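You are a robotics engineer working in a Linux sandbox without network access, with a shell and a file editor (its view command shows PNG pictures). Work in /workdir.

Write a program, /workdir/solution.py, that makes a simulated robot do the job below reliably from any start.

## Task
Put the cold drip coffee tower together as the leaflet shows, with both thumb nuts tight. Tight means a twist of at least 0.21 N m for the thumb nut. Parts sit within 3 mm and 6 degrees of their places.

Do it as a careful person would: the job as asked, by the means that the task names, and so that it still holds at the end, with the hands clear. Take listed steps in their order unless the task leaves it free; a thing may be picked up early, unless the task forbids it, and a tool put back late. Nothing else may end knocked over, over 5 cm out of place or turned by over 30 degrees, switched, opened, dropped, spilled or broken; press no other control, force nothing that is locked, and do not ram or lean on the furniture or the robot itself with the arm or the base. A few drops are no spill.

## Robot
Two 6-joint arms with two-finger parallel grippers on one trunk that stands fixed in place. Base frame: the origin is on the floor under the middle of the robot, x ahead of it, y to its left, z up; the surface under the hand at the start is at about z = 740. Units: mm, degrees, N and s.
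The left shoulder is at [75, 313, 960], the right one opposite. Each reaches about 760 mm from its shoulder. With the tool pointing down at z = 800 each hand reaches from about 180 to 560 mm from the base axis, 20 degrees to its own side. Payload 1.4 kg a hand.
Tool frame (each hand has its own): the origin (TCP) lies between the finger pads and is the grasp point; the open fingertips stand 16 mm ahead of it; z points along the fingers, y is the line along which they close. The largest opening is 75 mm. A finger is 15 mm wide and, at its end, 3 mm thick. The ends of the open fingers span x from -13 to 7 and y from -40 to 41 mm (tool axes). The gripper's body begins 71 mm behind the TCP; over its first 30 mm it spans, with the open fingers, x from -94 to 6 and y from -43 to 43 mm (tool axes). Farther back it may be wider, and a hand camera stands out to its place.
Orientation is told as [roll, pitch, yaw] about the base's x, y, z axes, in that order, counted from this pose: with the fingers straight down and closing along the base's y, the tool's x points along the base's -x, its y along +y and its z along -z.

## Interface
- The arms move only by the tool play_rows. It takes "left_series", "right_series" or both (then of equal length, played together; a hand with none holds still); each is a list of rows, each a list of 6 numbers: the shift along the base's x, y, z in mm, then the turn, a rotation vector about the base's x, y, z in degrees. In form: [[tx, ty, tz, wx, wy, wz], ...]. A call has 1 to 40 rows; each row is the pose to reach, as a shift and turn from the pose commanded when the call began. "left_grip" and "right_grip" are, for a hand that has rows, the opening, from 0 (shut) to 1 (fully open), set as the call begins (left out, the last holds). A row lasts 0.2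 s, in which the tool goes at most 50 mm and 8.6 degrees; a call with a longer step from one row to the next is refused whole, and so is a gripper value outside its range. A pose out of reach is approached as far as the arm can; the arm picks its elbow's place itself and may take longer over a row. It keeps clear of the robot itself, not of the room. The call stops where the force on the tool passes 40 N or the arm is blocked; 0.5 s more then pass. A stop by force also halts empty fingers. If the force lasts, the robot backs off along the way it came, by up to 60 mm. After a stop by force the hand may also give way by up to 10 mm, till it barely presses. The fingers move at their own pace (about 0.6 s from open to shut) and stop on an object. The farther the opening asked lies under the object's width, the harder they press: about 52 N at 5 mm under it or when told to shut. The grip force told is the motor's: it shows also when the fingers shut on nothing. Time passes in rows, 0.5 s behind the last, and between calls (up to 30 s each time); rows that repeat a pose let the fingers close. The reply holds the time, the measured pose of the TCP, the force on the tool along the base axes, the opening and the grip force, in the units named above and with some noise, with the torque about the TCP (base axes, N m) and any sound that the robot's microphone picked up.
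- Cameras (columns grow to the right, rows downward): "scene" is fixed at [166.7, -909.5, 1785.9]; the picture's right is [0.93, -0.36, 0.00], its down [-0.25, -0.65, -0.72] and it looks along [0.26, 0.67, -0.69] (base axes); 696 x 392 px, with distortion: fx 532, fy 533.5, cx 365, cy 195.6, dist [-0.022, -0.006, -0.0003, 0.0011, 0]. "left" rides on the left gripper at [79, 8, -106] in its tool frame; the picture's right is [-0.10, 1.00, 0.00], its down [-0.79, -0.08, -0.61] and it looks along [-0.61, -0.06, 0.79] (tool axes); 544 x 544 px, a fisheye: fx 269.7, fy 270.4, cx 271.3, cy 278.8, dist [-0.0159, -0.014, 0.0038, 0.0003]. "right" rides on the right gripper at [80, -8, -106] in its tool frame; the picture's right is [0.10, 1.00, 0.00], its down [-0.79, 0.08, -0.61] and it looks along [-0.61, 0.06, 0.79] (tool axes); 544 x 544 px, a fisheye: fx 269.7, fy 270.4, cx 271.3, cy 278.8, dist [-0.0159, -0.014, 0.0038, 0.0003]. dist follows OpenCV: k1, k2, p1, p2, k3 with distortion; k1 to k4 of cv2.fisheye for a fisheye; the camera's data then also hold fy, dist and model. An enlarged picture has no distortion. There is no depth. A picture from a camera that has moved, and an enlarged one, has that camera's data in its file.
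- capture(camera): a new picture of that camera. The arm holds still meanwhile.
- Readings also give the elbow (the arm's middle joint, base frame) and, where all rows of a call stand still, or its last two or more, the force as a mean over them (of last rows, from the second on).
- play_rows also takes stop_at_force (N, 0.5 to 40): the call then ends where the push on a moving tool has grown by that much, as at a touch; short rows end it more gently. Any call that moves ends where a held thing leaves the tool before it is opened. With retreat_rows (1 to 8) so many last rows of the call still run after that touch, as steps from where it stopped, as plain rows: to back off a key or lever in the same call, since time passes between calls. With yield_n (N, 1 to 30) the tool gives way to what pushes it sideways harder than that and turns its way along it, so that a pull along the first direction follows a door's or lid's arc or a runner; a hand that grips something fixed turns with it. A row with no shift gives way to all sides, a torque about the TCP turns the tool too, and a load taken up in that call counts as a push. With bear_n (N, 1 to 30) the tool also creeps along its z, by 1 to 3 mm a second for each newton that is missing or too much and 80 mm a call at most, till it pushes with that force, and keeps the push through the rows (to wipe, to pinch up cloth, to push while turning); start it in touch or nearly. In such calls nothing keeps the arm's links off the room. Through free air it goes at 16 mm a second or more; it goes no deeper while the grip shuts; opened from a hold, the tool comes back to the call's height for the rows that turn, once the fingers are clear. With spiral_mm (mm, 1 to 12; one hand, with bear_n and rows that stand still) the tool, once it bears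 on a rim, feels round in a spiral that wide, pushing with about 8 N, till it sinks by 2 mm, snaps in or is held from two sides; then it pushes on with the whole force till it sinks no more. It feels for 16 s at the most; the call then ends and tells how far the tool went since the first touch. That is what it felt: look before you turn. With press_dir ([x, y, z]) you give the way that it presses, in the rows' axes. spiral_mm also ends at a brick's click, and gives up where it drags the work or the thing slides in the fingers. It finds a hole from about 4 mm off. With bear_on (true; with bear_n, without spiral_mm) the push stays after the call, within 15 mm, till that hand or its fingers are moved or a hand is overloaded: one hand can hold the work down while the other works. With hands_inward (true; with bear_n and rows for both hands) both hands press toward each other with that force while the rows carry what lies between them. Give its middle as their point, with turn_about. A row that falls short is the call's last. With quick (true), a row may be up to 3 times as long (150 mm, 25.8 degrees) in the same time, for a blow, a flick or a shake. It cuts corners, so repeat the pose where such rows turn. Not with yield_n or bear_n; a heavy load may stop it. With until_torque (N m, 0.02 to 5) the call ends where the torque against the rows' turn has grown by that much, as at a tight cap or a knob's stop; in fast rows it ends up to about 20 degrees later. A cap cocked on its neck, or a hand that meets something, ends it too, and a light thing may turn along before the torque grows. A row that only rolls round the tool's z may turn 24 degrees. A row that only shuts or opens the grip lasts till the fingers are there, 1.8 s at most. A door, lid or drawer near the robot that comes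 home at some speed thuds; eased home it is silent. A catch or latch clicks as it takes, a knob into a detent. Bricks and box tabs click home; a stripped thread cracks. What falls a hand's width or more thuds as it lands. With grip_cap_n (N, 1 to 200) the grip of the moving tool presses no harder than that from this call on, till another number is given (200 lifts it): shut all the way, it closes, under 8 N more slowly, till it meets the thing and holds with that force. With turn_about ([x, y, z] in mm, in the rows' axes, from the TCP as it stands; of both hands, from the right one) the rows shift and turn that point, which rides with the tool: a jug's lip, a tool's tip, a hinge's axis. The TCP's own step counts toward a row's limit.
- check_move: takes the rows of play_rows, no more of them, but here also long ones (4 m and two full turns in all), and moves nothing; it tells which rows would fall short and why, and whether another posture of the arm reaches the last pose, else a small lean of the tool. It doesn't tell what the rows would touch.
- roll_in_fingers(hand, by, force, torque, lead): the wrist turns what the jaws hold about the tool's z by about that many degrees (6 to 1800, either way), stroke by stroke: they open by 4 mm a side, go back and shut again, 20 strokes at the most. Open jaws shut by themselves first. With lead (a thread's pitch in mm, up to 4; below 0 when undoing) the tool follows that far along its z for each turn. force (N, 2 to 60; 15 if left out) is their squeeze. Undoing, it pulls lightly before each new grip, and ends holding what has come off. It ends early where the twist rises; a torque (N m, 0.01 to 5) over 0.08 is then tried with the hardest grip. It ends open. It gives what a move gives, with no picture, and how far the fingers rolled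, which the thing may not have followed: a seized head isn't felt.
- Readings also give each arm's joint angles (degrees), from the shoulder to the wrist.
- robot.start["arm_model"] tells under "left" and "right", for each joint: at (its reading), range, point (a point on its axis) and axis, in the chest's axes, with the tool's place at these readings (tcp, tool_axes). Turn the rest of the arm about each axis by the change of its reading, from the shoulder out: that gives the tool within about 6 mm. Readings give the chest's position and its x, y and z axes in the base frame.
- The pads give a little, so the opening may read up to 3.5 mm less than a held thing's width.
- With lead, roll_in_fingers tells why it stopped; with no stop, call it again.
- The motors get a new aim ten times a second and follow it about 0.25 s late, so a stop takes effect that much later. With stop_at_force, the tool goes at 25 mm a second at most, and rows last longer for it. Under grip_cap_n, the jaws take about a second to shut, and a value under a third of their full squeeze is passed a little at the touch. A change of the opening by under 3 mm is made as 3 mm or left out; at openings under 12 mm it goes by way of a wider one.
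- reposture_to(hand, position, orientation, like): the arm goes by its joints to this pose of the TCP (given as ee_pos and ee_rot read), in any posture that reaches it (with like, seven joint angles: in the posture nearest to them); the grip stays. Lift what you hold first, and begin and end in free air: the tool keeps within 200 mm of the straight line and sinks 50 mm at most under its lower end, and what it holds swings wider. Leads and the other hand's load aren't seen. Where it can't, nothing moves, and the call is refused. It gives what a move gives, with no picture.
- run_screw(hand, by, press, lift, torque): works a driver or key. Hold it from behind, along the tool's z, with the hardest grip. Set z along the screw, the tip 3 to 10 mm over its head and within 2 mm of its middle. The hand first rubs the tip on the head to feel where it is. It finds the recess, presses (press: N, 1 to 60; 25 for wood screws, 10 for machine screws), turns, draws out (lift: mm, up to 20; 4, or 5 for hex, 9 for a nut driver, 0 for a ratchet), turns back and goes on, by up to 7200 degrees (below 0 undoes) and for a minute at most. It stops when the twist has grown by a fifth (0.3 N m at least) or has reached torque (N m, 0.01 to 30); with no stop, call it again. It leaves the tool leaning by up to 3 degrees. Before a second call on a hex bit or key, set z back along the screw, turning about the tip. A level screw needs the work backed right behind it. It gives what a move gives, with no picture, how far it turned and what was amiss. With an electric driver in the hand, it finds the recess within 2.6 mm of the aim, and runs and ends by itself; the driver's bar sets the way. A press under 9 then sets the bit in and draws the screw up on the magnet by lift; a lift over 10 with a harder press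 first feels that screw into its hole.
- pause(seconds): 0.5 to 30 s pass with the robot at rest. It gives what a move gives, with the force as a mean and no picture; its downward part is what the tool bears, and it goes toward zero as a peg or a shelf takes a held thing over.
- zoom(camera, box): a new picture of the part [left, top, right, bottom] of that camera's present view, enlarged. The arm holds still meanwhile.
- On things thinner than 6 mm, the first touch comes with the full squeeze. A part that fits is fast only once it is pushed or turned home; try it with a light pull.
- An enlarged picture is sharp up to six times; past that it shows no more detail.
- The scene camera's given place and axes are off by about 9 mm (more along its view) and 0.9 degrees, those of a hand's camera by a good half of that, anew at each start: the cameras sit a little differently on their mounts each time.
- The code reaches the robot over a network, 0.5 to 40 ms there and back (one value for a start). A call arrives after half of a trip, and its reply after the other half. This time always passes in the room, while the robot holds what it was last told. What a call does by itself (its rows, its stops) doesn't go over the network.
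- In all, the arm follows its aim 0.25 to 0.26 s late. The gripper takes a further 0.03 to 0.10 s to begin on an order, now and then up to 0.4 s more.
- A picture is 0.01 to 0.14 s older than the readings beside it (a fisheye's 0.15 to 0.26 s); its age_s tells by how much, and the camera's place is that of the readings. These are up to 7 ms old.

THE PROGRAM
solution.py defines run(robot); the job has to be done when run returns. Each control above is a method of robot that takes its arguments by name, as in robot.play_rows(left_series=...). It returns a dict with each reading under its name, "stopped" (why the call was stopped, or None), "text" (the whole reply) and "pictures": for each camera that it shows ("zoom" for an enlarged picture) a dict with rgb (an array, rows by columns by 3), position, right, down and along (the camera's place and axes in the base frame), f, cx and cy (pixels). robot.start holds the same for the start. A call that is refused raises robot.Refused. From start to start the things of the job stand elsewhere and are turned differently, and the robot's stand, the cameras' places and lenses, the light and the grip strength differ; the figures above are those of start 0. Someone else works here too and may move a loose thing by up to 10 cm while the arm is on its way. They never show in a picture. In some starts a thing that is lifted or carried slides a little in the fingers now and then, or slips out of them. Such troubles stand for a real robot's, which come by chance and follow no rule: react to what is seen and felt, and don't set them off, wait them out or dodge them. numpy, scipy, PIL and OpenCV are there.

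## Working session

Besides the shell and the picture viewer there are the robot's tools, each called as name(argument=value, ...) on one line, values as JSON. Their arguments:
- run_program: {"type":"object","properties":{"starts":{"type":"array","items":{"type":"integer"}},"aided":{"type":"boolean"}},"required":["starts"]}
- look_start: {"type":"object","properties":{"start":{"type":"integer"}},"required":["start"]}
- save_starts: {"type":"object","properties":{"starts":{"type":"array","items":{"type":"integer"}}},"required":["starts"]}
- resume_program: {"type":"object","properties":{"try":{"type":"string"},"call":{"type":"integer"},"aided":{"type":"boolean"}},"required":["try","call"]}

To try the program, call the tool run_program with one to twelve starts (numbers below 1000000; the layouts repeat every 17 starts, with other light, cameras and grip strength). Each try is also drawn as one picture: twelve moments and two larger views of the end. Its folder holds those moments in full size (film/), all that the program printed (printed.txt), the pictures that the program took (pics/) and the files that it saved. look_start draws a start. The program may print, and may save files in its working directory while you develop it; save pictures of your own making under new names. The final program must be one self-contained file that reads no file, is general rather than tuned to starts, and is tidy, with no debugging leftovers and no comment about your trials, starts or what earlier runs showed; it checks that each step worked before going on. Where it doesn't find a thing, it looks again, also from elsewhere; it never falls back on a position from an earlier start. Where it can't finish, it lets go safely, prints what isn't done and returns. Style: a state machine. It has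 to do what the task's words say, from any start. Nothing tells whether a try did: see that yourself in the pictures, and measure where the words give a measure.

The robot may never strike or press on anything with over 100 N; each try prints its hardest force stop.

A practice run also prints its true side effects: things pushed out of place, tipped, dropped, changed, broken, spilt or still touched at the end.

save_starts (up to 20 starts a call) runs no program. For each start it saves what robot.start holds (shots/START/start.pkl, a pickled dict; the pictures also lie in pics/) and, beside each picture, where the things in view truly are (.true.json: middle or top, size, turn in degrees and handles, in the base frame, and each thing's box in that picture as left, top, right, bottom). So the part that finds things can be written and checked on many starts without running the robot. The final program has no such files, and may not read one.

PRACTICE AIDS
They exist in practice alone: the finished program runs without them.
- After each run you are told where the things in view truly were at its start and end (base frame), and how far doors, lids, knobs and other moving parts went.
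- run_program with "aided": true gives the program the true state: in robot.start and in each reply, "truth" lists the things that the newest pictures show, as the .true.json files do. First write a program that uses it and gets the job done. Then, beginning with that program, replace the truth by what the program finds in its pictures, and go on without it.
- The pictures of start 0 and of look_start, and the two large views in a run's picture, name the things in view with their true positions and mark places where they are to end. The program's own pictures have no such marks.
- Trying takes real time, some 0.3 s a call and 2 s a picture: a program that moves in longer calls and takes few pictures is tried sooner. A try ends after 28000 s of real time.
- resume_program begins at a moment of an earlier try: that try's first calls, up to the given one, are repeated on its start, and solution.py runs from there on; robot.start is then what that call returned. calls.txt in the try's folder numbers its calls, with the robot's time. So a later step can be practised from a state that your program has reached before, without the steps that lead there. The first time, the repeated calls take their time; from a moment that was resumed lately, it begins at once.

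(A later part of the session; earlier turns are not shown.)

View /workdir/dev/m.png

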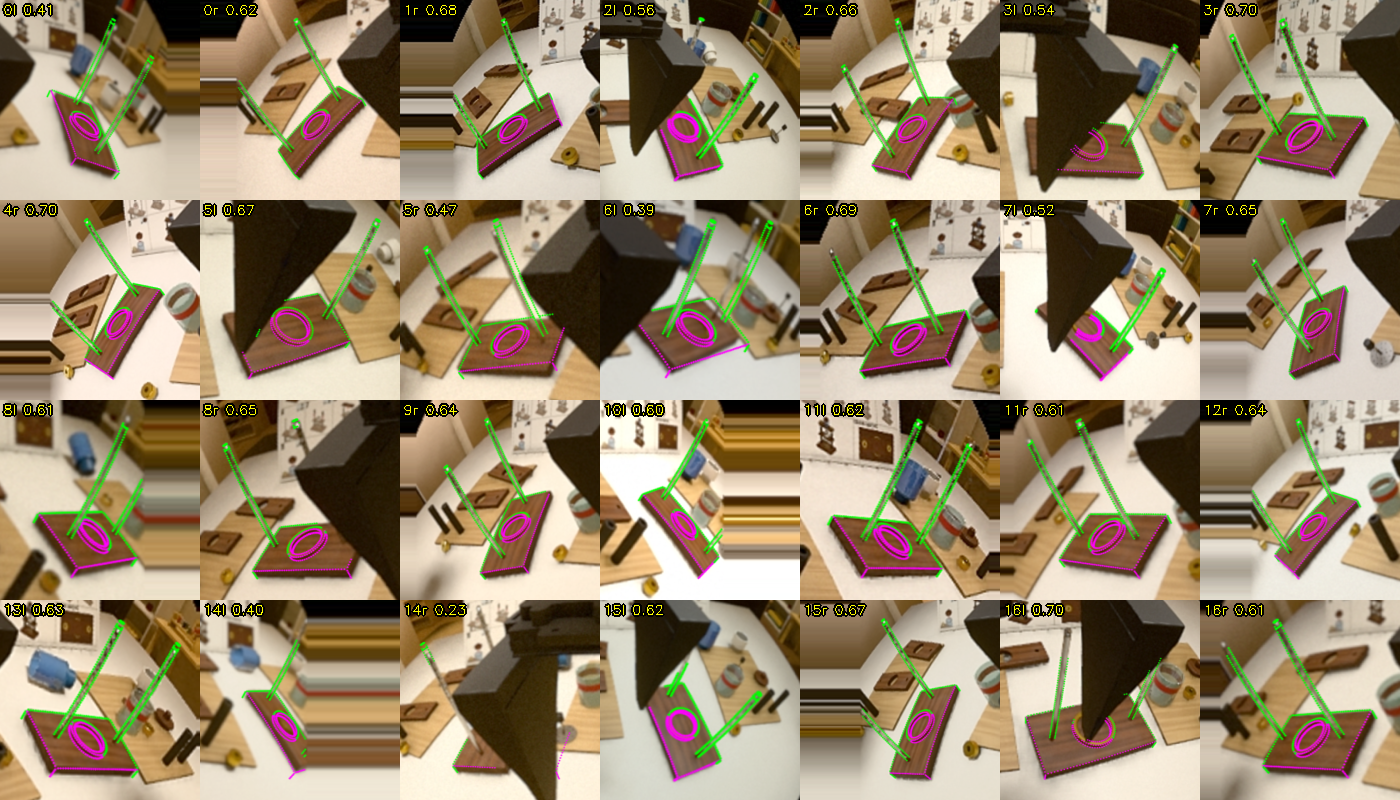

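```bash
cd /workdir; wc -l src/* dev/*.py; cat src/00_head.py src/10_geometry.py src/20_shapes.py
```

```text
   10 src/00_head.py
  107 src/10_geometry.py
  239 src/20_shapes.py
  202 src/30_camera.py
  163 src/35_finder.py
  223 src/40_arm.py
  138 src/50_room.py
   32 dev/a6.py
   16 dev/am.py
   29 dev/col.py
   46 dev/fingers.py
   86 dev/kin0.py
   20 dev/layouts.py
    3 dev/lib.py
   12 dev/mont.py
   33 dev/reg.py
   18 dev/reg2.py
    2 dev/t.py
   10 dev/t2.py
   18 dev/tb.py
   64 dev/tools.py
  248 dev/v0.py
   29 dev/wrap.py
   59 dev/x1.py
   18 dev/x2.py
 1825 total
"""Puts the cold drip coffee tower together as its leaflet shows."""
from collections import namedtuple
from functools import lru_cache

import cv2
import numpy as np
from scipy.spatial import ConvexHull
from scipy.spatial.transform import Rotation

cv2.setNumThreads(1)
# ----------------------------------------------------------------------------------------------
# Rigid motions. Lengths are mm, angles degrees, poses 4 x 4 matrices (or stacks of them).
# ----------------------------------------------------------------------------------------------

EX, EY, UP = np.eye(3)


def norm(v):
    return np.sqrt(np.sum(np.square(v), axis=-1))


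def unit(v):
    return v / np.maximum(norm(v), 1e-9)[..., None]


def dot(a, b):
    return np.sum(a * b, axis=-1)


def turn(vector):
    """The rotation matrix of a rotation vector."""
    vector = np.radians(np.asarray(vector, float))
    return Rotation.from_rotvec(vector.reshape(-1, 3)).as_matrix().reshape(vector.shape + (3,))


def turn_vector(matrix):
    flat = Rotation.from_matrix(matrix.reshape(-1, 3, 3)).as_rotvec()
    return np.degrees(flat).reshape(matrix.shape[:-1])


def turn_onto(a, b):
    """The shortest rotation that takes direction a to direction b."""
    axis = np.cross(a, b)
    angle = np.degrees(np.arctan2(norm(axis), dot(a, b)))
    axis = np.where(norm(axis)[..., None] > 1e-9, axis, np.cross(a, [0.6, 0.8, 1e-3]))
    return turn(unit(axis) * angle[..., None])


def angle_between(a, b):
    return np.degrees(np.arctan2(norm(np.cross(a, b)), dot(a, b)))


def pose(rotation=np.eye(3), place=(0.0, 0.0, 0.0)):
    rotation, place = np.asarray(rotation, float), np.asarray(place, float)
    result = np.zeros(np.broadcast_shapes(rotation.shape[:-2], place.shape[:-1]) + (4, 4))
    result[..., :3, :3], result[..., :3, 3], result[..., 3, 3] = rotation, place, 1.0
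    return result


def shift(x, y=None, z=None):
    return pose(place=x if y is None else np.stack(np.broadcast_arrays(x, y, z), -1))


def spin(angle, axis=UP):
    return pose(turn(np.multiply.outer(angle, axis)))


def inverse(p):
    back = np.swapaxes(p[..., :3, :3], -1, -2)
    return pose(back, -(back @ p[..., :3, 3:])[..., 0])


def apply(p, points):
    """Points (n, 3) or one point, moved by a pose or by each of a stack of poses."""
    points = np.asarray(points, float)
    if points.ndim == 1:
        return p[..., :3, :3] @ points + p[..., :3, 3]
    return points @ np.swapaxes(p[..., :3, :3], -1, -2) + p[..., None, :3, 3]


def nudged(p, step, about=(0.0, 0.0, 0.0)):
    """p shifted by step[:3] and turned by step[3:] about its own point `about`."""
    step = np.asarray(step, float)
    rotation = turn(step[..., 3:]) @ p[..., :3, :3]
    return pose(rotation, apply(p, about) + step[..., :3] - rotation @ np.asarray(about, float))


def difference(p, q, about=(0.0, 0.0, 0.0)):
    """The step by which nudged() takes q to p."""
    rotation = p[..., :3, :3] @ np.swapaxes(q[..., :3, :3], -1, -2)
    return np.concatenate([apply(p, about) - apply(q, about), turn_vector(rotation)], -1)


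def blend(p, q, share):
    return nudged(p, np.multiply.outer(share, difference(q, p)))


def heading(v):
    return np.degrees(np.arctan2(v[..., 1], v[..., 0]))


def wrapped(angle, period=360.0):
    return (angle + period / 2) % period - period / 2


def grid(*axes):
    """All combinations of the given values, one a row."""
    return np.stack(np.meshgrid(*axes, indexing="ij"), -1).reshape(-1, len(axes)).astype(float)


def spaced(low, high, step):
    return np.linspace(low, high, int(np.ceil((high - low) / step)) + 1)


def circle(count):
    angle = np.arange(count) * 2 * np.pi / count
    return np.stack([np.cos(angle), np.sin(angle), 0 * angle], 1)
# ----------------------------------------------------------------------------------------------
# The shapes of the things. Each has its origin in the middle of its underside.
# ----------------------------------------------------------------------------------------------

TABLE = 740.0
BOARD_THICKNESS = 8.0
PLATE, ROD_X, ROD_TOP = 22.0, 72.0, 226.0

Outline = namedtuple("Outline", "points along outward weight")


class Shape:
    """The edges that a camera may see on a thing, and the tubes and boxes that it fills."""

    def __init__(self, name, colour):
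        self.name, self.colour = name, colour
        self.edges, self.tubes, self.boxes, self.skin = [], [], [], []

    def edge(self, points, along, face, other_face, rounding, weight, crease):
        """Points where two faces meet. crease is their weight when both faces are in sight."""
        inward = (face + other_face) / (1 + dot(face, other_face))[..., None]
        columns = np.broadcast_arrays(points - rounding * inward, along, face, other_face,
                                      np.array([rounding, weight, crease], float))
        self.edges.append(np.hstack(columns))
        return self

    def line(self, start, end, face, other_face, rounding=0.0, weight=1.0, crease=1.0, step=5.0):
        start, end = np.array(start, float), np.array(end, float)
        count = max(2, int(norm(end - start) / step))
        points = start + np.outer((np.arange(count) + 0.5) / count, end - start)
        return self.edge(points, unit(end - start), face, other_face, rounding, weight, crease)

    def ring(self, radius, z, slopes, rounding=0.0, weight=1.0, crease=0.5, x=0.0):
        """A round edge. slopes tell where its faces look: 0 outward, 90 up, 180 inward."""
        out = circle(int(np.clip(radius * 2.4, 16, 56)))
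        faces = [out * np.cos(a) + UP * np.sin(a) for a in np.radians(slopes)]
        return self.edge(out * radius + [x, 0, z], np.cross(UP, out), *faces, rounding, weight,
                         crease)

    def tube(self, bore, radius, low, high, rounding=0.5, weight=1.0, foot=0.5, x=0.0, step=2.5):
        self.tubes.append((x, bore, radius, low, high))
        self.ring(radius, high, (0, 90), rounding, weight, weight * 0.4, x)
        self.ring(radius, low, (-90, 0), rounding, weight * foot, weight * foot * 0.4, x)
        if bore:
            self.ring(bore, high, (90, 180), rounding / 2, weight * 0.6, weight * 0.4, x)
            self.ring(bore, low, (180, 270), rounding / 2, weight * 0.3, weight * 0.2, x)
        for way in (UP, -UP):
            self.line([x, 0, low + rounding + 0.5], [x, 0, high - rounding - 0.5], 0 * UP, 0 * UP,
                      radius, weight, 0.0, step)
            self.edges[-1][:, 3:6] = way
        around = circle(max(4, int(radius)))
        self.skin += [around * radius + [x, 0, z] for z in spaced(low, high, 7)]
        self.skin += [circle(int(r) + 1) * r + [x, 0, z] for z in (low, high)
                      for r in np.arange(bore, radius - 5, 8)]
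        return self

    def box(self, length, width, high, rounding, foot, crease):
        size = np.array([length / 2, width / 2, high])
        self.boxes.append((size * [-1, -1, 0], size))
        corners = size * [[1, 1, 1], [-1, 1, 1], [-1, -1, 1], [1, -1, 1]]
        faces = [EY, -EX, -EY, EX]
        step = max(5.0, length / 40)
        for i, (a, b) in enumerate(zip(corners, np.roll(corners, -1, 0))):
            inset, down = unit(b - a) * 2, UP * high
            self.line(a + inset, b - inset, faces[i], UP, rounding, 1.0, crease, step)
            self.line(a + inset - down, b - inset - down, faces[i], -UP, rounding, foot,
                      foot * crease, step)
            self.line(b - down + 2 * UP, b - 2 * UP, faces[i], faces[i - 3], rounding, 1, crease, 3)
        inner = grid(*(spaced(low, top, 9) for low, top in zip(*self.boxes[-1])))
        self.skin.append(inner[np.any((np.abs(inner) > size - 0.1), 1)])
        return self

    def done(self, middle, core):
        """core: points that show the thing's colour from whichever side it is seen."""
        self.edges, self.skin = np.vstack(self.edges), np.vstack(self.skin)
        self.middle, self.core = UP * middle, np.array(core, float)
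        self.radius = norm(self.skin - self.middle).max()
        self.height = self.skin[:, 2].max()
        self.round = not self.boxes
        return self

    def distance(self, points):
        """How far points lie outside the thing."""
        gaps = [np.max(np.maximum(low - points, points - high), -1) for low, high in self.boxes]
        for x, bore, radius, low, high in self.tubes:
            off, z = np.hypot(points[..., 0] - x, points[..., 1]), points[..., 2]
            side = np.maximum(off - radius, bore - off) if bore else off - radius
            gaps.append(np.maximum(side, np.maximum(low - z, z - high)))
        return np.min(gaps, 0)

    def hides(self, points, eye, grown=0.0):
        """Which of the points the thing hides from the eye."""
        length, ray = norm(eye - points), unit(eye - points) + 1e-9

        def between(start, way, low, high):
            a, b = (low - start) / way, (high - start) / way
            return np.minimum(a, b), np.maximum(a, b)

        def within(start, radius):
            a, b = dot(ray[:, :2], ray[:, :2]), dot(start, ray[:, :2])
            half = np.sqrt(np.maximum(b * b - a * (dot(start, start) - radius ** 2), 0))
            return (-b - half) / a, (-b + half) / a

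        hidden = np.zeros(len(points), bool)
        for x, bore, radius, low, high in self.tubes:
            start = points[:, :2] - [x, 0]
            a, b = between(points[:, 2], ray[:, 2], low - grown, high + grown)
            c, d = within(start, radius + grown)
            enter, leave = np.maximum(np.maximum(a, c), 1), np.minimum(np.minimum(b, d), length)
            inside = np.maximum(leave - enter, 0)
            if bore:
                c, d = within(start, bore - grown)
                inside -= np.maximum(np.minimum(leave, d) - np.maximum(enter, c), 0)
            hidden |= inside > 0.2
        for low, high in self.boxes:
            a, b = between(points, ray, low - grown + 0.5, high + grown - 0.5)
            hidden |= np.minimum(b.min(1), length) - np.maximum(a.max(1), 1) > 0.2
        return hidden

    def outline(self, eye):
        """The edges that are in sight from the eye, which is given in the thing's own axes."""
        centre, along, face, other_face, rest = np.split(self.edges, 5, 1)
        rounding, weight, crease = rest.T
        sight, both = eye - centre, face + other_face
        shown, other_shown = dot(sight, face) > 0, dot(sight, other_face) > 0
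        outward = unit(np.cross(along, sight))
        outward *= np.where(dot(outward, both) < 0, -1, 1)[:, None]
        across = sight - along * dot(sight, along)[:, None]
        lean = np.minimum(rounding / norm(across), 1)[:, None]
        grazed = outward * np.sqrt(1 - lean ** 2) + unit(across) * lean
        folded = shown & other_shown
        points = centre + rounding[:, None] * np.where(folded[:, None], unit(both), grazed)
        weight = np.where(folded, crease, weight) * (shown | other_shown | (norm(both) == 0))
        keep = np.flatnonzero(weight > 0)
        keep = keep[~self.hides(points[keep], eye, -0.45)]
        return Outline(points[keep], along[keep], outward[keep], weight[keep])


def rings_of(radii, heights, count=6):
    return np.vstack([circle(count) * r + UP * z for r in radii for z in heights])


def base_shape():
    shape = Shape("base", "walnut").box(200, 110, PLATE, 2.6, 0.0, 0.3)
    shape.tube(28.8, 35.4, PLATE - 1, PLATE + 7.4, 1.1, 0.7, 0.0)
    shape.ring(35.4, PLATE, (-1, 1), weight=0).ring(28.8, PLATE, (179, 181), weight=0)
    for x in (-ROD_X, ROD_X):
        shape.tube(0, 4, PLATE + 2, ROD_TOP - 3, 0.0, 1.0, 0.0, x, 4.0)
        shape.edges[-4][:, 13:] = 0
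        shape.ring(3, ROD_TOP, (0, 90), 0.2, 2, 1, x).ring(4, ROD_TOP - 8, (-1, 1), 0, 0, 2, x)
        shape.skin.append(circle(4) * 3 + [x, 0, ROD_TOP])
    return shape.done(60, grid([-88, -52, 52, 88], [-42, -15, 15, 42], [PLATE]))


def shelf_shape():
    shape = Shape("shelf", "walnut").box(180, 56, 12, 0.6, 0.15, 0.5)
    for x, radius in ((-ROD_X, 4.6), (0, 19.5), (ROD_X, 4.6)):
        shape.ring(radius, 12, (90, 180), 0.0, 1.0, 0.7, x)
        shape.ring(radius, 0, (180, 270), 0.0, 0.0, 0.0, x)
    return shape.done(6, grid([-82, -55, -32, 32, 55, 82], [-19, 19], [6]))


def beaker_shape(name, colour, radius, height):
    shape = Shape(name, colour).tube(0, 18, 0, 20, 0.8).tube(0, radius, 20, 24, 0.6)
    shape.tube(radius - 3, radius, 24, height, 0.6)
    return shape.done(height / 2 + 4, rings_of([radius - 8], [26, height / 2 + 8, height - 8]))


BASE = base_shape()
SHELF = shelf_shape()
BOARD = (Shape("board", "tan").box(220, 270, BOARD_THICKNESS, 0.6, 0.5, 0.3)
         .done(4, grid(spaced(-96, 96, 48), spaced(-120, 120, 48), [BOARD_THICKNESS])))
SLEEVE = (Shape("sleeve", "black").tube(4.9, 10, 0, 86, 1.0)
          .done(43, rings_of([5], spaced(8, 78, 14), 3)))
NUT = (Shape("thumb nut", "brass").tube(4.6, 9.2, 0, 4.5, 0.3, 0.5, 1.0)
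       .tube(4.6, 14, 4, 16, 1.4, foot=1.0, step=1.5).done(9, rings_of([9.5], [7, 13])))
CARAFE = (Shape("carafe", "red").tube(0, 28, 0, 40).tube(25, 28.3, 40, 52, 0.0, 1.5, 1.0)
          .tube(25, 28, 52, 66, foot=0.0).done(33, rings_of([28], [46], 16)))
CUP = beaker_shape("filter cup", "cream", 26, 56)
TANK = beaker_shape("tank", "blue", 28, 82)
SIEVE = (Shape("sieve", "black").tube(0, 22, 0, 3, 0.3).tube(0, 2.5, 3, 34, 0.0, 1.0, 0.0, step=2)
         .tube(0, 7, 34, 48, 2.0, 2.0, 1.0, step=1.5).done(20, rings_of([3.5], [38, 44], 4)))
LID = (Shape("lid", "walnut").tube(0, 24.3, 0, 5.5, 0.5, 0.5).tube(0, 29, 5, 13, 2.0, foot=1.0)
       .tube(0, 9, 13, 31, 3.0, 0.7, 0.0, step=1.5).done(13, rings_of([12, 22], [10], 8)))


# The hand, as convex pieces in the tool's axes.

FULL_OPENING = 75.0
FINGER_TIP = 16.0


@lru_cache(maxsize=None)
def hand_pieces(opening):
    """The corners of the fingers, the body, the motor and, last, the camera on its stick."""
    tip = [(6, 16, 3), (-5, 16, 3), (-21, 0, 4), (-55, -24, 9), (8, -24, 10)]
    root = [(8, -20, 9), (-55, -24, 9), (-95, -36, 9), (-95, -47, 20), (8, -47, 22)]
    pieces = [np.array([(x, side * (opening / 2 + y), z) for x, z, thick in corners
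                        for y in (0, thick)], float) for side in (1, -1) for corners in (tip, root)]
    half = max(44, opening / 2 + 22)
    pieces.append(grid([-95, 8], [-half, half], [-72, -45]))
    pieces.append(grid([-95, -15], [-44, 44], [-101, -72]))
    pieces.append(np.vstack([circle(8) * 33 + [-44, 0, z] for z in (-200, -72)]))
    pieces.append(grid([-15, 98], [-20, 20], [-127, -101]))
    return pieces


@lru_cache(maxsize=None)
def hand_planes(opening):
    """For each piece, its faces as rows (normal, offset)."""
    return [np.unique(ConvexHull(piece).equations.round(5), axis=0)
            for piece in hand_pieces(opening)]


def hand_hides(points, eye, opening):
    """Which of the points the fingers and the body hide from the eye; all in the tool's axes."""
    hidden = np.zeros(len(points), bool)
    for planes in hand_planes(round(opening))[:-2]:
        at_eye = planes[:, :3] @ eye + planes[:, 3] - 1.5
        at_point = points @ planes[:, :3].T + planes[:, 3] - 1.5
        crossing = at_eye / (at_eye - at_point + 1e-9)
        enter = np.where(at_point < at_eye, crossing, 0).max(1)
        leave = np.where(at_point >= at_eye, crossing, 1).min(1)
        hidden |= np.maximum(enter, 0) < np.minimum(leave, 1)
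    return hidden


def finger_shape(opening):
    """The edges of the fingers' ends that their own camera sees."""
    shape = Shape("fingers", "black")
    edges = [((6, 3.1, 15), (8.2, 5.9, -12)), ((8.5, 6.1, -14), (8.5, 8.6, -20)),
             ((6, 0.6, 16), (6, 2.5, 16)), ((5, 0, 16), (-4.2, 0, 16)),
             ((-6, 0, 15.1), (-21, 0, -2.1))]
    for side in (1, -1):
        for ends in edges:
            start, end = (np.array(ends) + EY * opening / 2) * [1, side, 1]
            shape.line(start, end, 0 * UP, 0 * UP, step=norm(end - start) / 8.5)
            shape.skin.append([start, end])
    return shape.done(8, [[0, 0, 0]])
```

```bash
cd /workdir; cat src/30_camera.py src/35_finder.py
```

```text
# ----------------------------------------------------------------------------------------------
# Cameras, and fitting shapes to the edges in their pictures.
# ----------------------------------------------------------------------------------------------

Fit = namedtuple("Fit", "pose quality in_sight firmness")


def sample(image, pixels):
    """The image's values at an array of pixels."""
    flat = pixels.reshape(len(pixels), -1, 2).astype(np.float32)
    values = cv2.remap(image, flat, None, cv2.INTER_LINEAR, borderMode=cv2.BORDER_REPLICATE)
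    return values.reshape(pixels.shape[:-1] + (-1,))


class Picture:
    """One picture and its lens. Points are given in the camera's axes."""

    def __init__(self, data):
        self.rgb = np.asarray(data["rgb"])
        self.size = np.array(self.rgb.shape[1::-1])
        self.focal = np.array([data["f"], data.get("fy", data["f"])])
        self.centre = np.array([data["cx"], data["cy"]]) - 0.5
        self.fisheye, self.distortion = data.get("model") == "fisheye", data.get("dist")
        u, _, v = np.linalg.svd(np.stack([data["right"], data["down"], data["along"]], 1))
        self.told = pose(u @ v, data["position"])
        self.cache = {}

    def project(self, points):
        k = self.distortion
        if self.fisheye:
            off = np.hypot(points[..., 0], points[..., 1]) + 1e-9
            angle = np.arctan2(off, points[..., 2])
            bent = angle * np.polyval([*k[::-1], 1], np.minimum(angle ** 2, 1.7))
            flat = points[..., :2] * (bent / off)[..., None]
        else:
            flat = points[..., :2] / np.maximum(points[..., 2:], 1e-3)
            if k is not None:
                square = np.minimum(dot(flat, flat), 2)[..., None]
                flat = flat * (1 + square * (k[0] + square * k[1]))
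        return flat * self.focal + self.centre

    def shows(self, pixels, margin=2):
        inside = np.all((pixels >= margin) & (pixels <= self.size - 1 - margin), -1)
        if self.fisheye:
            inside &= norm(pixels - self.centre) < 1.04 * self.focal[0] - margin
        return inside

    def blurred(self, blur):
        if blur not in self.cache:
            self.cache[blur] = cv2.GaussianBlur(self.rgb.astype(np.float32), (0, 0), blur)
        return self.cache[blur]

    def slopes(self, blur):
        """The way across the edge at each pixel, as a vector of twice its angle."""
        if ("slopes", blur) not in self.cache:
            level = np.log(self.blurred(blur) + 25)
            x, y = (cv2.Sobel(level, cv2.CV_32F, *order) / 8 for order in ((1, 0), (0, 1)))
            doubled = np.stack([(x * x - y * y).sum(2), (2 * x * y).sum(2)], -1)
            strength = (np.sqrt(norm(doubled)) * blur)[..., None]
            self.cache["slopes", blur] = unit(doubled * 1e4) * strength / (strength + 0.06)
        return self.cache["slopes", blur]

    def edges_near(self, points, along, outward, reach):
        """For each point, its three strongest edges within reach: how far out, and how strong."""
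        pixels = self.project(points)
        tangent = unit(self.project(points + along * 0.1) - pixels)
        normal = tangent[:, ::-1] * [-1, 1]
        scale = dot(self.project(points + outward * 0.1) - pixels, normal) * 10
        span = max(reach * np.median(np.abs(scale)), 2.5)
        step = max(1.0, span / 14)
        offsets = np.arange(-int(span / step) - 3, int(span / step) + 4) * step
        line = pixels[:, None] + normal[:, None] * offsets[:, None]
        image = self.blurred(0.7 if step < 1.5 else 1.5 if step < 3 else 3.0)
        profile = sum(sample(image, line + tangent[:, None] * aside * step)
                      for aside in (-1.5, 0, 1.5)) / 3
        change = norm(profile[:, 2:] - profile[:, :-2])
        before, here, after = change[:, :-2], change[:, 1:-1], change[:, 2:]
        peak = (here >= before) & (here > after) & self.shows(line[:, 2:-2])
        strength = peak * here / (profile[:, 2:-2].mean(2) + 30)
        finer = (0.5 * (before - after) / np.minimum(before - 2 * here + after, -1e-6))
        places = (offsets[2:-2] + step * finer.clip(-0.5, 0.5)) / scale[:, None]
        best = np.argsort(-strength, 1)[:, :3]
        return (np.take_along_axis(places, best, 1), np.take_along_axis(strength, best, 1),
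                1 / np.abs(scale))


class View:
    """What a hand's camera shows from one place: the whole picture and enlarged parts of it."""

    def __init__(self, arm):
        self.arm = arm
        self.whole = Picture(arm.robot.capture(camera=arm.name)["pictures"][arm.name])
        self.pictures = [self.whole]
        arm.note(self.whole.told @ inverse(arm.mount))
        self.joints, self.slack, self.opening = arm.joints, arm.slack, arm.opening
        self.in_front, self.random = [], np.random.default_rng(0)
        self.locate()

    def locate(self):
        """Works out where the hand and the camera were, by what is known of the arm now."""
        self.tool = self.arm.true_pose(self.joints, self.slack)
        self.camera = self.tool @ self.arm.true_mount()
        self.eye, self.to_camera = self.camera[:3, 3], inverse(self.camera)

    def pixels(self, points):
        return self.whole.project(apply(self.to_camera, points))

    def enlarge(self, points, margin=4):
        """Takes an enlarged picture of the points, as far as they are in the field of view."""
        pixels = self.pixels(points)
        pixels = pixels[self.whole.shows(pixels)]
        if len(pixels):
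            self.enlarge_box(*(pixels.min(0) - margin), *(pixels.max(0) + margin + 1))

    def enlarge_box(self, *box):
        box = np.clip(box, 0, np.tile(self.whole.size, 2)).astype(int).tolist()
        try:
            reply = self.arm.robot.zoom(camera=self.arm.name, box=box)
        except self.arm.robot.Refused:
            return
        enlarged = self.pictures[:-1] + [Picture(reply["pictures"]["zoom"])]
        self.pictures = sorted(enlarged, key=lambda picture: -picture.focal[0]) + [self.whole]

    def open_to(self, points, things=None, grown=1.0):
        """Which points are in the picture and hidden neither by the hand nor by other things."""
        in_tool = inverse(self.tool)
        free = self.whole.shows(self.pixels(points))
        free[free] = ~hand_hides(apply(in_tool, points[free]), apply(in_tool, self.eye), self.opening)
        for shape, place in self.in_front if things is None else things:
            sight, to_thing = unit(points - self.eye), apply(place, shape.middle) - self.eye
            near = np.flatnonzero(free & (norm(np.cross(sight, to_thing)) < shape.radius + 4))
            if len(near):
                own = inverse(place)
                free[near] = ~shape.hides(apply(own, points[near]), apply(own, self.eye), grown)
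        return free

    def outline(self, shape, place):
        """The shape's edges in sight, in the base frame, and the share of them that this is."""
        points, along, outward, weight = shape.outline(apply(inverse(place), self.eye))
        points, back = apply(place, points), place[:3, :3].T
        keep = np.ones(len(points), bool) if shape.name == "fingers" else self.open_to(points)
        return (Outline(points[keep], along[keep] @ back, outward[keep] @ back, weight[keep]),
                weight[keep].sum() / max(weight.sum(), 1e-6))

    def match(self, shape, place, steps, blur, about=None):
        """The poses that the steps lead to, and how well the whole picture's edges suit each."""
        places = nudged(place, steps, shape.middle if about is None else about)
        (points, along, _, weight), _ = self.outline(shape, place)
        if len(points) < 8:
            return places, np.zeros(len(places))
        some = np.linspace(0, len(points) - 1, min(len(points), 110)).astype(int)
        motion = self.to_camera @ places @ inverse(place)
        pixels = self.whole.project(apply(motion, points[some]))
        x, y = unit(self.whole.project(apply(motion, (points + along * 0.1)[some])) - pixels).T
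        doubled = np.stack([y * y - x * x, -2 * x * y]).T
        support = dot(sample(self.whole.slopes(blur), pixels), doubled) * self.whole.shows(pixels)
        return places, support @ weight[some] / weight[some].sum()

    def measure(self, outline, reach):
        """edges_near for each point of an outline, from the sharpest picture that shows it."""
        points = apply(self.to_camera, outline.points)
        along, outward = (v @ self.camera[:3, :3] for v in (outline.along, outline.outward))
        places, strength = np.zeros((2, len(points), 3))
        pixel, left = np.ones(len(points)), np.ones(len(points), bool)
        for picture in self.pictures:
            i = np.flatnonzero(left & picture.shows(picture.project(points), 4))
            if len(i):
                left[i] = False
                places[i], strength[i], pixel[i] = picture.edges_near(points[i], along[i],
                                                                      outward[i], reach)
        return places, strength, pixel

    def fit(self, shape, place, reaches, expected=None, spread=None):
        """Draws the shape onto the edges nearby, searching less far each round.

        expected and spread (six numbers, mm and degrees) give what is known beforehand.
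        """
        known = np.diag(1 / np.square(np.full(6, 30.0) if spread is None else spread))
        for reach in reaches:
            outline, in_sight = self.outline(shape, place)
            if len(outline.points) < 12:
                return Fit(place, 0.0, in_sight, known)
            places, strength, pixel = self.measure(outline, reach)
            lever = outline.points - apply(place, shape.middle)
            effect = np.hstack([outline.outward, np.radians(np.cross(lever, outline.outward))])
            noise = np.hypot(0.35 * pixel, 0.12)[:, None]
            trust = strength / (strength + 0.12) * np.sqrt(
                strength / np.maximum(strength.max(1, keepdims=True), 1e-6))
            wanted = difference(place if expected is None else expected, place, shape.middle)
            step = np.zeros(6)
            for share in (0.6, 0.45, 0.3, 0.22, 0.15, 0.15):
                width = np.maximum(np.maximum(reach, 2.5 * pixel[:, None]) * share, 1.3 * noise)
                miss = places - (effect @ step)[:, None]
                pull = trust / (1 + (miss / width) ** 2 / 2) ** 2
                chosen = np.arange(len(miss)), pull.argmax(1)
                weight = pull[chosen] * outline.weight / noise[:, 0] ** 2
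                firmness = (effect.T * weight) @ effect
                step += np.linalg.solve(firmness + known + 0.01 * np.eye(6),
                                        effect.T @ (weight * miss[chosen]) + known @ (wanted - step))
            place = nudged(place, step, shape.middle)
        found = (strength / (strength + 0.06) * np.exp(-(miss / noise) ** 2 / 8)).max(1)
        return Fit(place, found @ outline.weight / outline.weight.sum(), in_sight, firmness)
# ----------------------------------------------------------------------------------------------
# Finding things: colour tells where to try a shape, and its edges decide.
# ----------------------------------------------------------------------------------------------

# Ranges of brightness, redness and yellowness, as logarithms and counted from the table's white.
COLOURS = {
    "black": [(-4.0, -1.3), (-0.1, 0.27), (-0.2, 1.6)],
    "walnut": [(-1.7, -0.42), (0.22, 0.56), (0.15, 1.5)],
    "brass": [(-1.2, 0.2), (-0.2, 0.19), (0.8, 3.0)],
    "tan": [(-0.75, 0.2), (0.06, 0.22), (0.2, 0.8)],
    "red": [(-1.5, 0.1), (0.58, 2.0), (-0.1, 2.0)],
    "blue": [(-2.3, 0.0), (-1.0, -0.06), (-1.2, -0.1)],
    "cream": [(-1.1, -0.12), (0.0, 0.13), (0.02, 0.3)],
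}
COLOUR_AXES = np.array([[1, 1, 0], [0, -1.18, 1], [0, 0.18, -1]])
COLOUR_SOFTNESS = np.array([0.07, 0.018, 0.04])
MAP_STEP = 3.0
MAP_X, MAP_Y = np.arange(160, 900, MAP_STEP), np.arange(-780, 660, MAP_STEP)
FARTHEST_THING = 790.0
GOOD_FIT = 0.5


def resting_ways(shape, tipped):
    """Rotations in which a shape may be found: as it normally stands, or tipped."""
    if not shape.round:
        yaws = hinge(np.arange(0, 180, 5), 2)
        if not tipped:
            return yaws
        return np.vstack([yaws @ turn(tip) for tip in ([10, 0, 0], [-10, 0, 0], [90, 0, 0])])
    if not tipped:
        return np.eye(3)[None]
    ways = [hinge(180, 1)]
    for tilt in (22, 45, 68, 90, 112, 140):
        count = int(np.clip(shape.radius * np.sin(np.radians(tilt)) * 0.6, 10, 26))
        ways += list(hinge(np.arange(count) * 360 / count, 2) @ hinge(tilt, 1))
    return np.array(ways)


def table_white(view):
    points = grid(spaced(200, 360, 12), 0.7 * view.eye[1] + spaced(-150, 150, 12), [TABLE])
    pixels = view.pixels(points[view.open_to(points, [])])
    colours = sample(view.whole.blurred(0.7), pixels[None])[0]
    return np.median(colours[colours.sum(1) >= np.percentile(colours.sum(1), 60)], 0)


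class Finder:
    """Searches one view for things that are not known yet."""

    def __init__(self, view, white, floor, known):
        self.view, self.floor, self.known = view, floor, list(known)
        self.tones = (np.log(view.whole.blurred(0.7) + 6) - np.log(white + 6)) @ COLOUR_AXES
        self.map = grid(MAP_X, MAP_Y, [TABLE + 4])
        self.map_pixels = view.pixels(self.map)
        self.unexplained = view.open_to(self.map, self.known)
        self.colours = {}

    def colour(self, name):
        """How well each pixel suits the colour, from 0 to 1."""
        if name not in self.colours:
            low, high = np.transpose(COLOURS[name])
            inside = np.minimum(self.tones - low, high - self.tones) / COLOUR_SOFTNESS
            self.colours[name] = np.prod(0.5 + 0.5 * np.tanh(inside / 2), -1).astype(np.float32)
        return self.colours[name]

    def colour_share(self, shape, places):
        pixels = self.view.pixels(apply(places, shape.core))
        share = sample(self.colour(shape.colour), pixels)[..., 0].mean(-1)
        return np.minimum(share / {CARAFE: 0.35, BOARD: 0.7, CUP: 0.5}.get(shape, 0.75), 1.0)

    def explain(self, shape, place):
        self.known.append((shape, place))
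        self.unexplained &= self.view.open_to(self.map, [(shape, place)], 3.0)

    def patches(self, shape, near):
        """For each patch of the shape's colour, points of the table that it may be seen before."""
        size = (len(MAP_X), len(MAP_Y))
        suits = sample(self.colour(shape.colour), self.map_pixels.reshape(size + (2,)))[..., 0]
        mask = (suits > 0.45) & self.unexplained.reshape(size)
        if near is not None:
            centre, radius = near
            sight = unit(self.map - self.view.eye)
            mask &= (norm(np.cross(sight, centre - self.view.eye)) < radius).reshape(size)
        hollow = norm(shape.core - shape.core.mean(0)).min()
        disc = cv2.getStructuringElement(cv2.MORPH_ELLIPSE, (2 * int(hollow / MAP_STEP) + 3,) * 2)
        mask = cv2.morphologyEx(mask.astype(np.uint8), cv2.MORPH_OPEN, np.ones((2, 2)))
        count, labels = cv2.connectedComponents(cv2.dilate(mask, disc))
        areas = np.bincount(labels[mask > 0], minlength=count) * MAP_STEP ** 2
        least = 0.25 * np.prod(np.sort(np.ptp(shape.core, axis=0) + 6)[1:] * [0.6, 1])
        stride = 1 if shape.radius < 35 else 2 if shape.radius < 130 else 3
        points = self.map.reshape(size + (3,))[::stride, ::stride]
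        return [points[labels[::stride, ::stride] == label] for label in np.argsort(-areas)[:8]
                if areas[label] > least]

    def guesses(self, shape, seeds, ways):
        """The likeliest poses of the shape, at rest, in front of these points of the table."""
        eye, found = self.view.eye, []
        for way in ways:
            centre, lowest = way @ shape.core.mean(0), (shape.skin @ way[2]).min()
            points = seeds
            for _ in range(2):
                height = (TABLE if shape in (BOARD, BASE) else self.floor(points)) - lowest + centre[2]
                points = eye + (seeds - eye) * ((height - eye[2]) / (seeds[:, 2] - eye[2]))[:, None]
            places = pose(way, points[points[:, 0] < FARTHEST_THING] - centre)
            if len(places) == 0:
                continue
            share = self.colour_share(shape, places)
            best = np.argsort(-share + self.view.random.random(len(share)) * 0.15)[:160]
            places, share = places[best], share[best]
            if share[0] > 0.3:
                steps = difference(places, places[0], shape.middle)
                _, support = self.view.match(shape, places[0], steps, 1.0 + shape.radius / 70)
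                merit = support * (0.3 + 0.7 * share)
                found += [(merit[i], places[i]) for i in np.argsort(-merit)[:8]]
        chosen = []
        for _, place in sorted(found, key=lambda pair: -pair[0]):
            if len(chosen) < 6 and all(apart(shape, place, other) > 7 for other in chosen):
                chosen.append(place)
        return chosen

    def merit(self, shape, fit):
        return (fit.quality * (0.5 + 0.5 * self.colour_share(shape, fit.pose[None])[0])
                * min(1.0, 0.4 + fit.in_sight))

    def best_fit(self, shape, guesses, slack=3.0):
        """Fits each guess, at first in the whole picture and then in an enlarged one."""
        view, tilt = self.view, np.degrees(4 * slack / shape.radius)
        spread = [25, 25, slack, tilt, tilt, 20]
        reaches = (shape.radius / 12 + slack, 5, 3)
        fits = [view.fit(shape, guess, reaches, guess, spread) for guess in guesses]
        fits = sorted(zip(fits, guesses), key=lambda pair: -self.merit(shape, pair[0]))[:4]
        if not fits or self.merit(shape, fits[0][0]) < 0.7 * GOOD_FIT:
            return None
        if shape.radius < 100:
            view.enlarge(apply(fits[0][0].pose, shape.skin), 7)
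        return max((view.fit(shape, fit.pose, (4, 2.5, 1.5, 1), guess, spread)
                    for fit, guess in fits), key=lambda fit: self.merit(shape, fit))

    def find(self, shape, tipped, count=1, near=None):
        """Up to count fits of the shape. near is a point and a distance to keep the search to."""
        found = []
        while len(found) < count:
            self.view.in_front = self.known
            fits = [self.best_fit(shape, self.guesses(shape, seeds, resting_ways(shape, tipped)))
                    for seeds in self.patches(shape, near)]
            fits = sorted((fit for fit in fits if fit), key=lambda fit: -self.merit(shape, fit))
            fresh = [fit for fit in fits if self.merit(shape, fit) > GOOD_FIT][:count - len(found)]
            for fit in fresh:
                self.explain(shape, fit.pose)
            found += fresh
            if not fresh:
                break
        return found


def apart(shape, place, other):
    """How far a shape is from one pose in the other, turns that leave it the same aside."""
    if shape.round:
        ends = np.array([[0, 0, 0], [0, 0, shape.height]])
        lean = np.radians(angle_between(place[:3, 2], other[:3, 2])) * shape.radius * 0.7
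        return max(norm(apply(place, ends) - apply(other, ends)).max(), lean)
    corner = shape.boxes[0][1]
    ends = np.array([corner, corner * [1, -1, 1]])
    return min(norm(apply(place, ends) - apply(other @ spin(a), ends)).max() for a in (0, 180))
```

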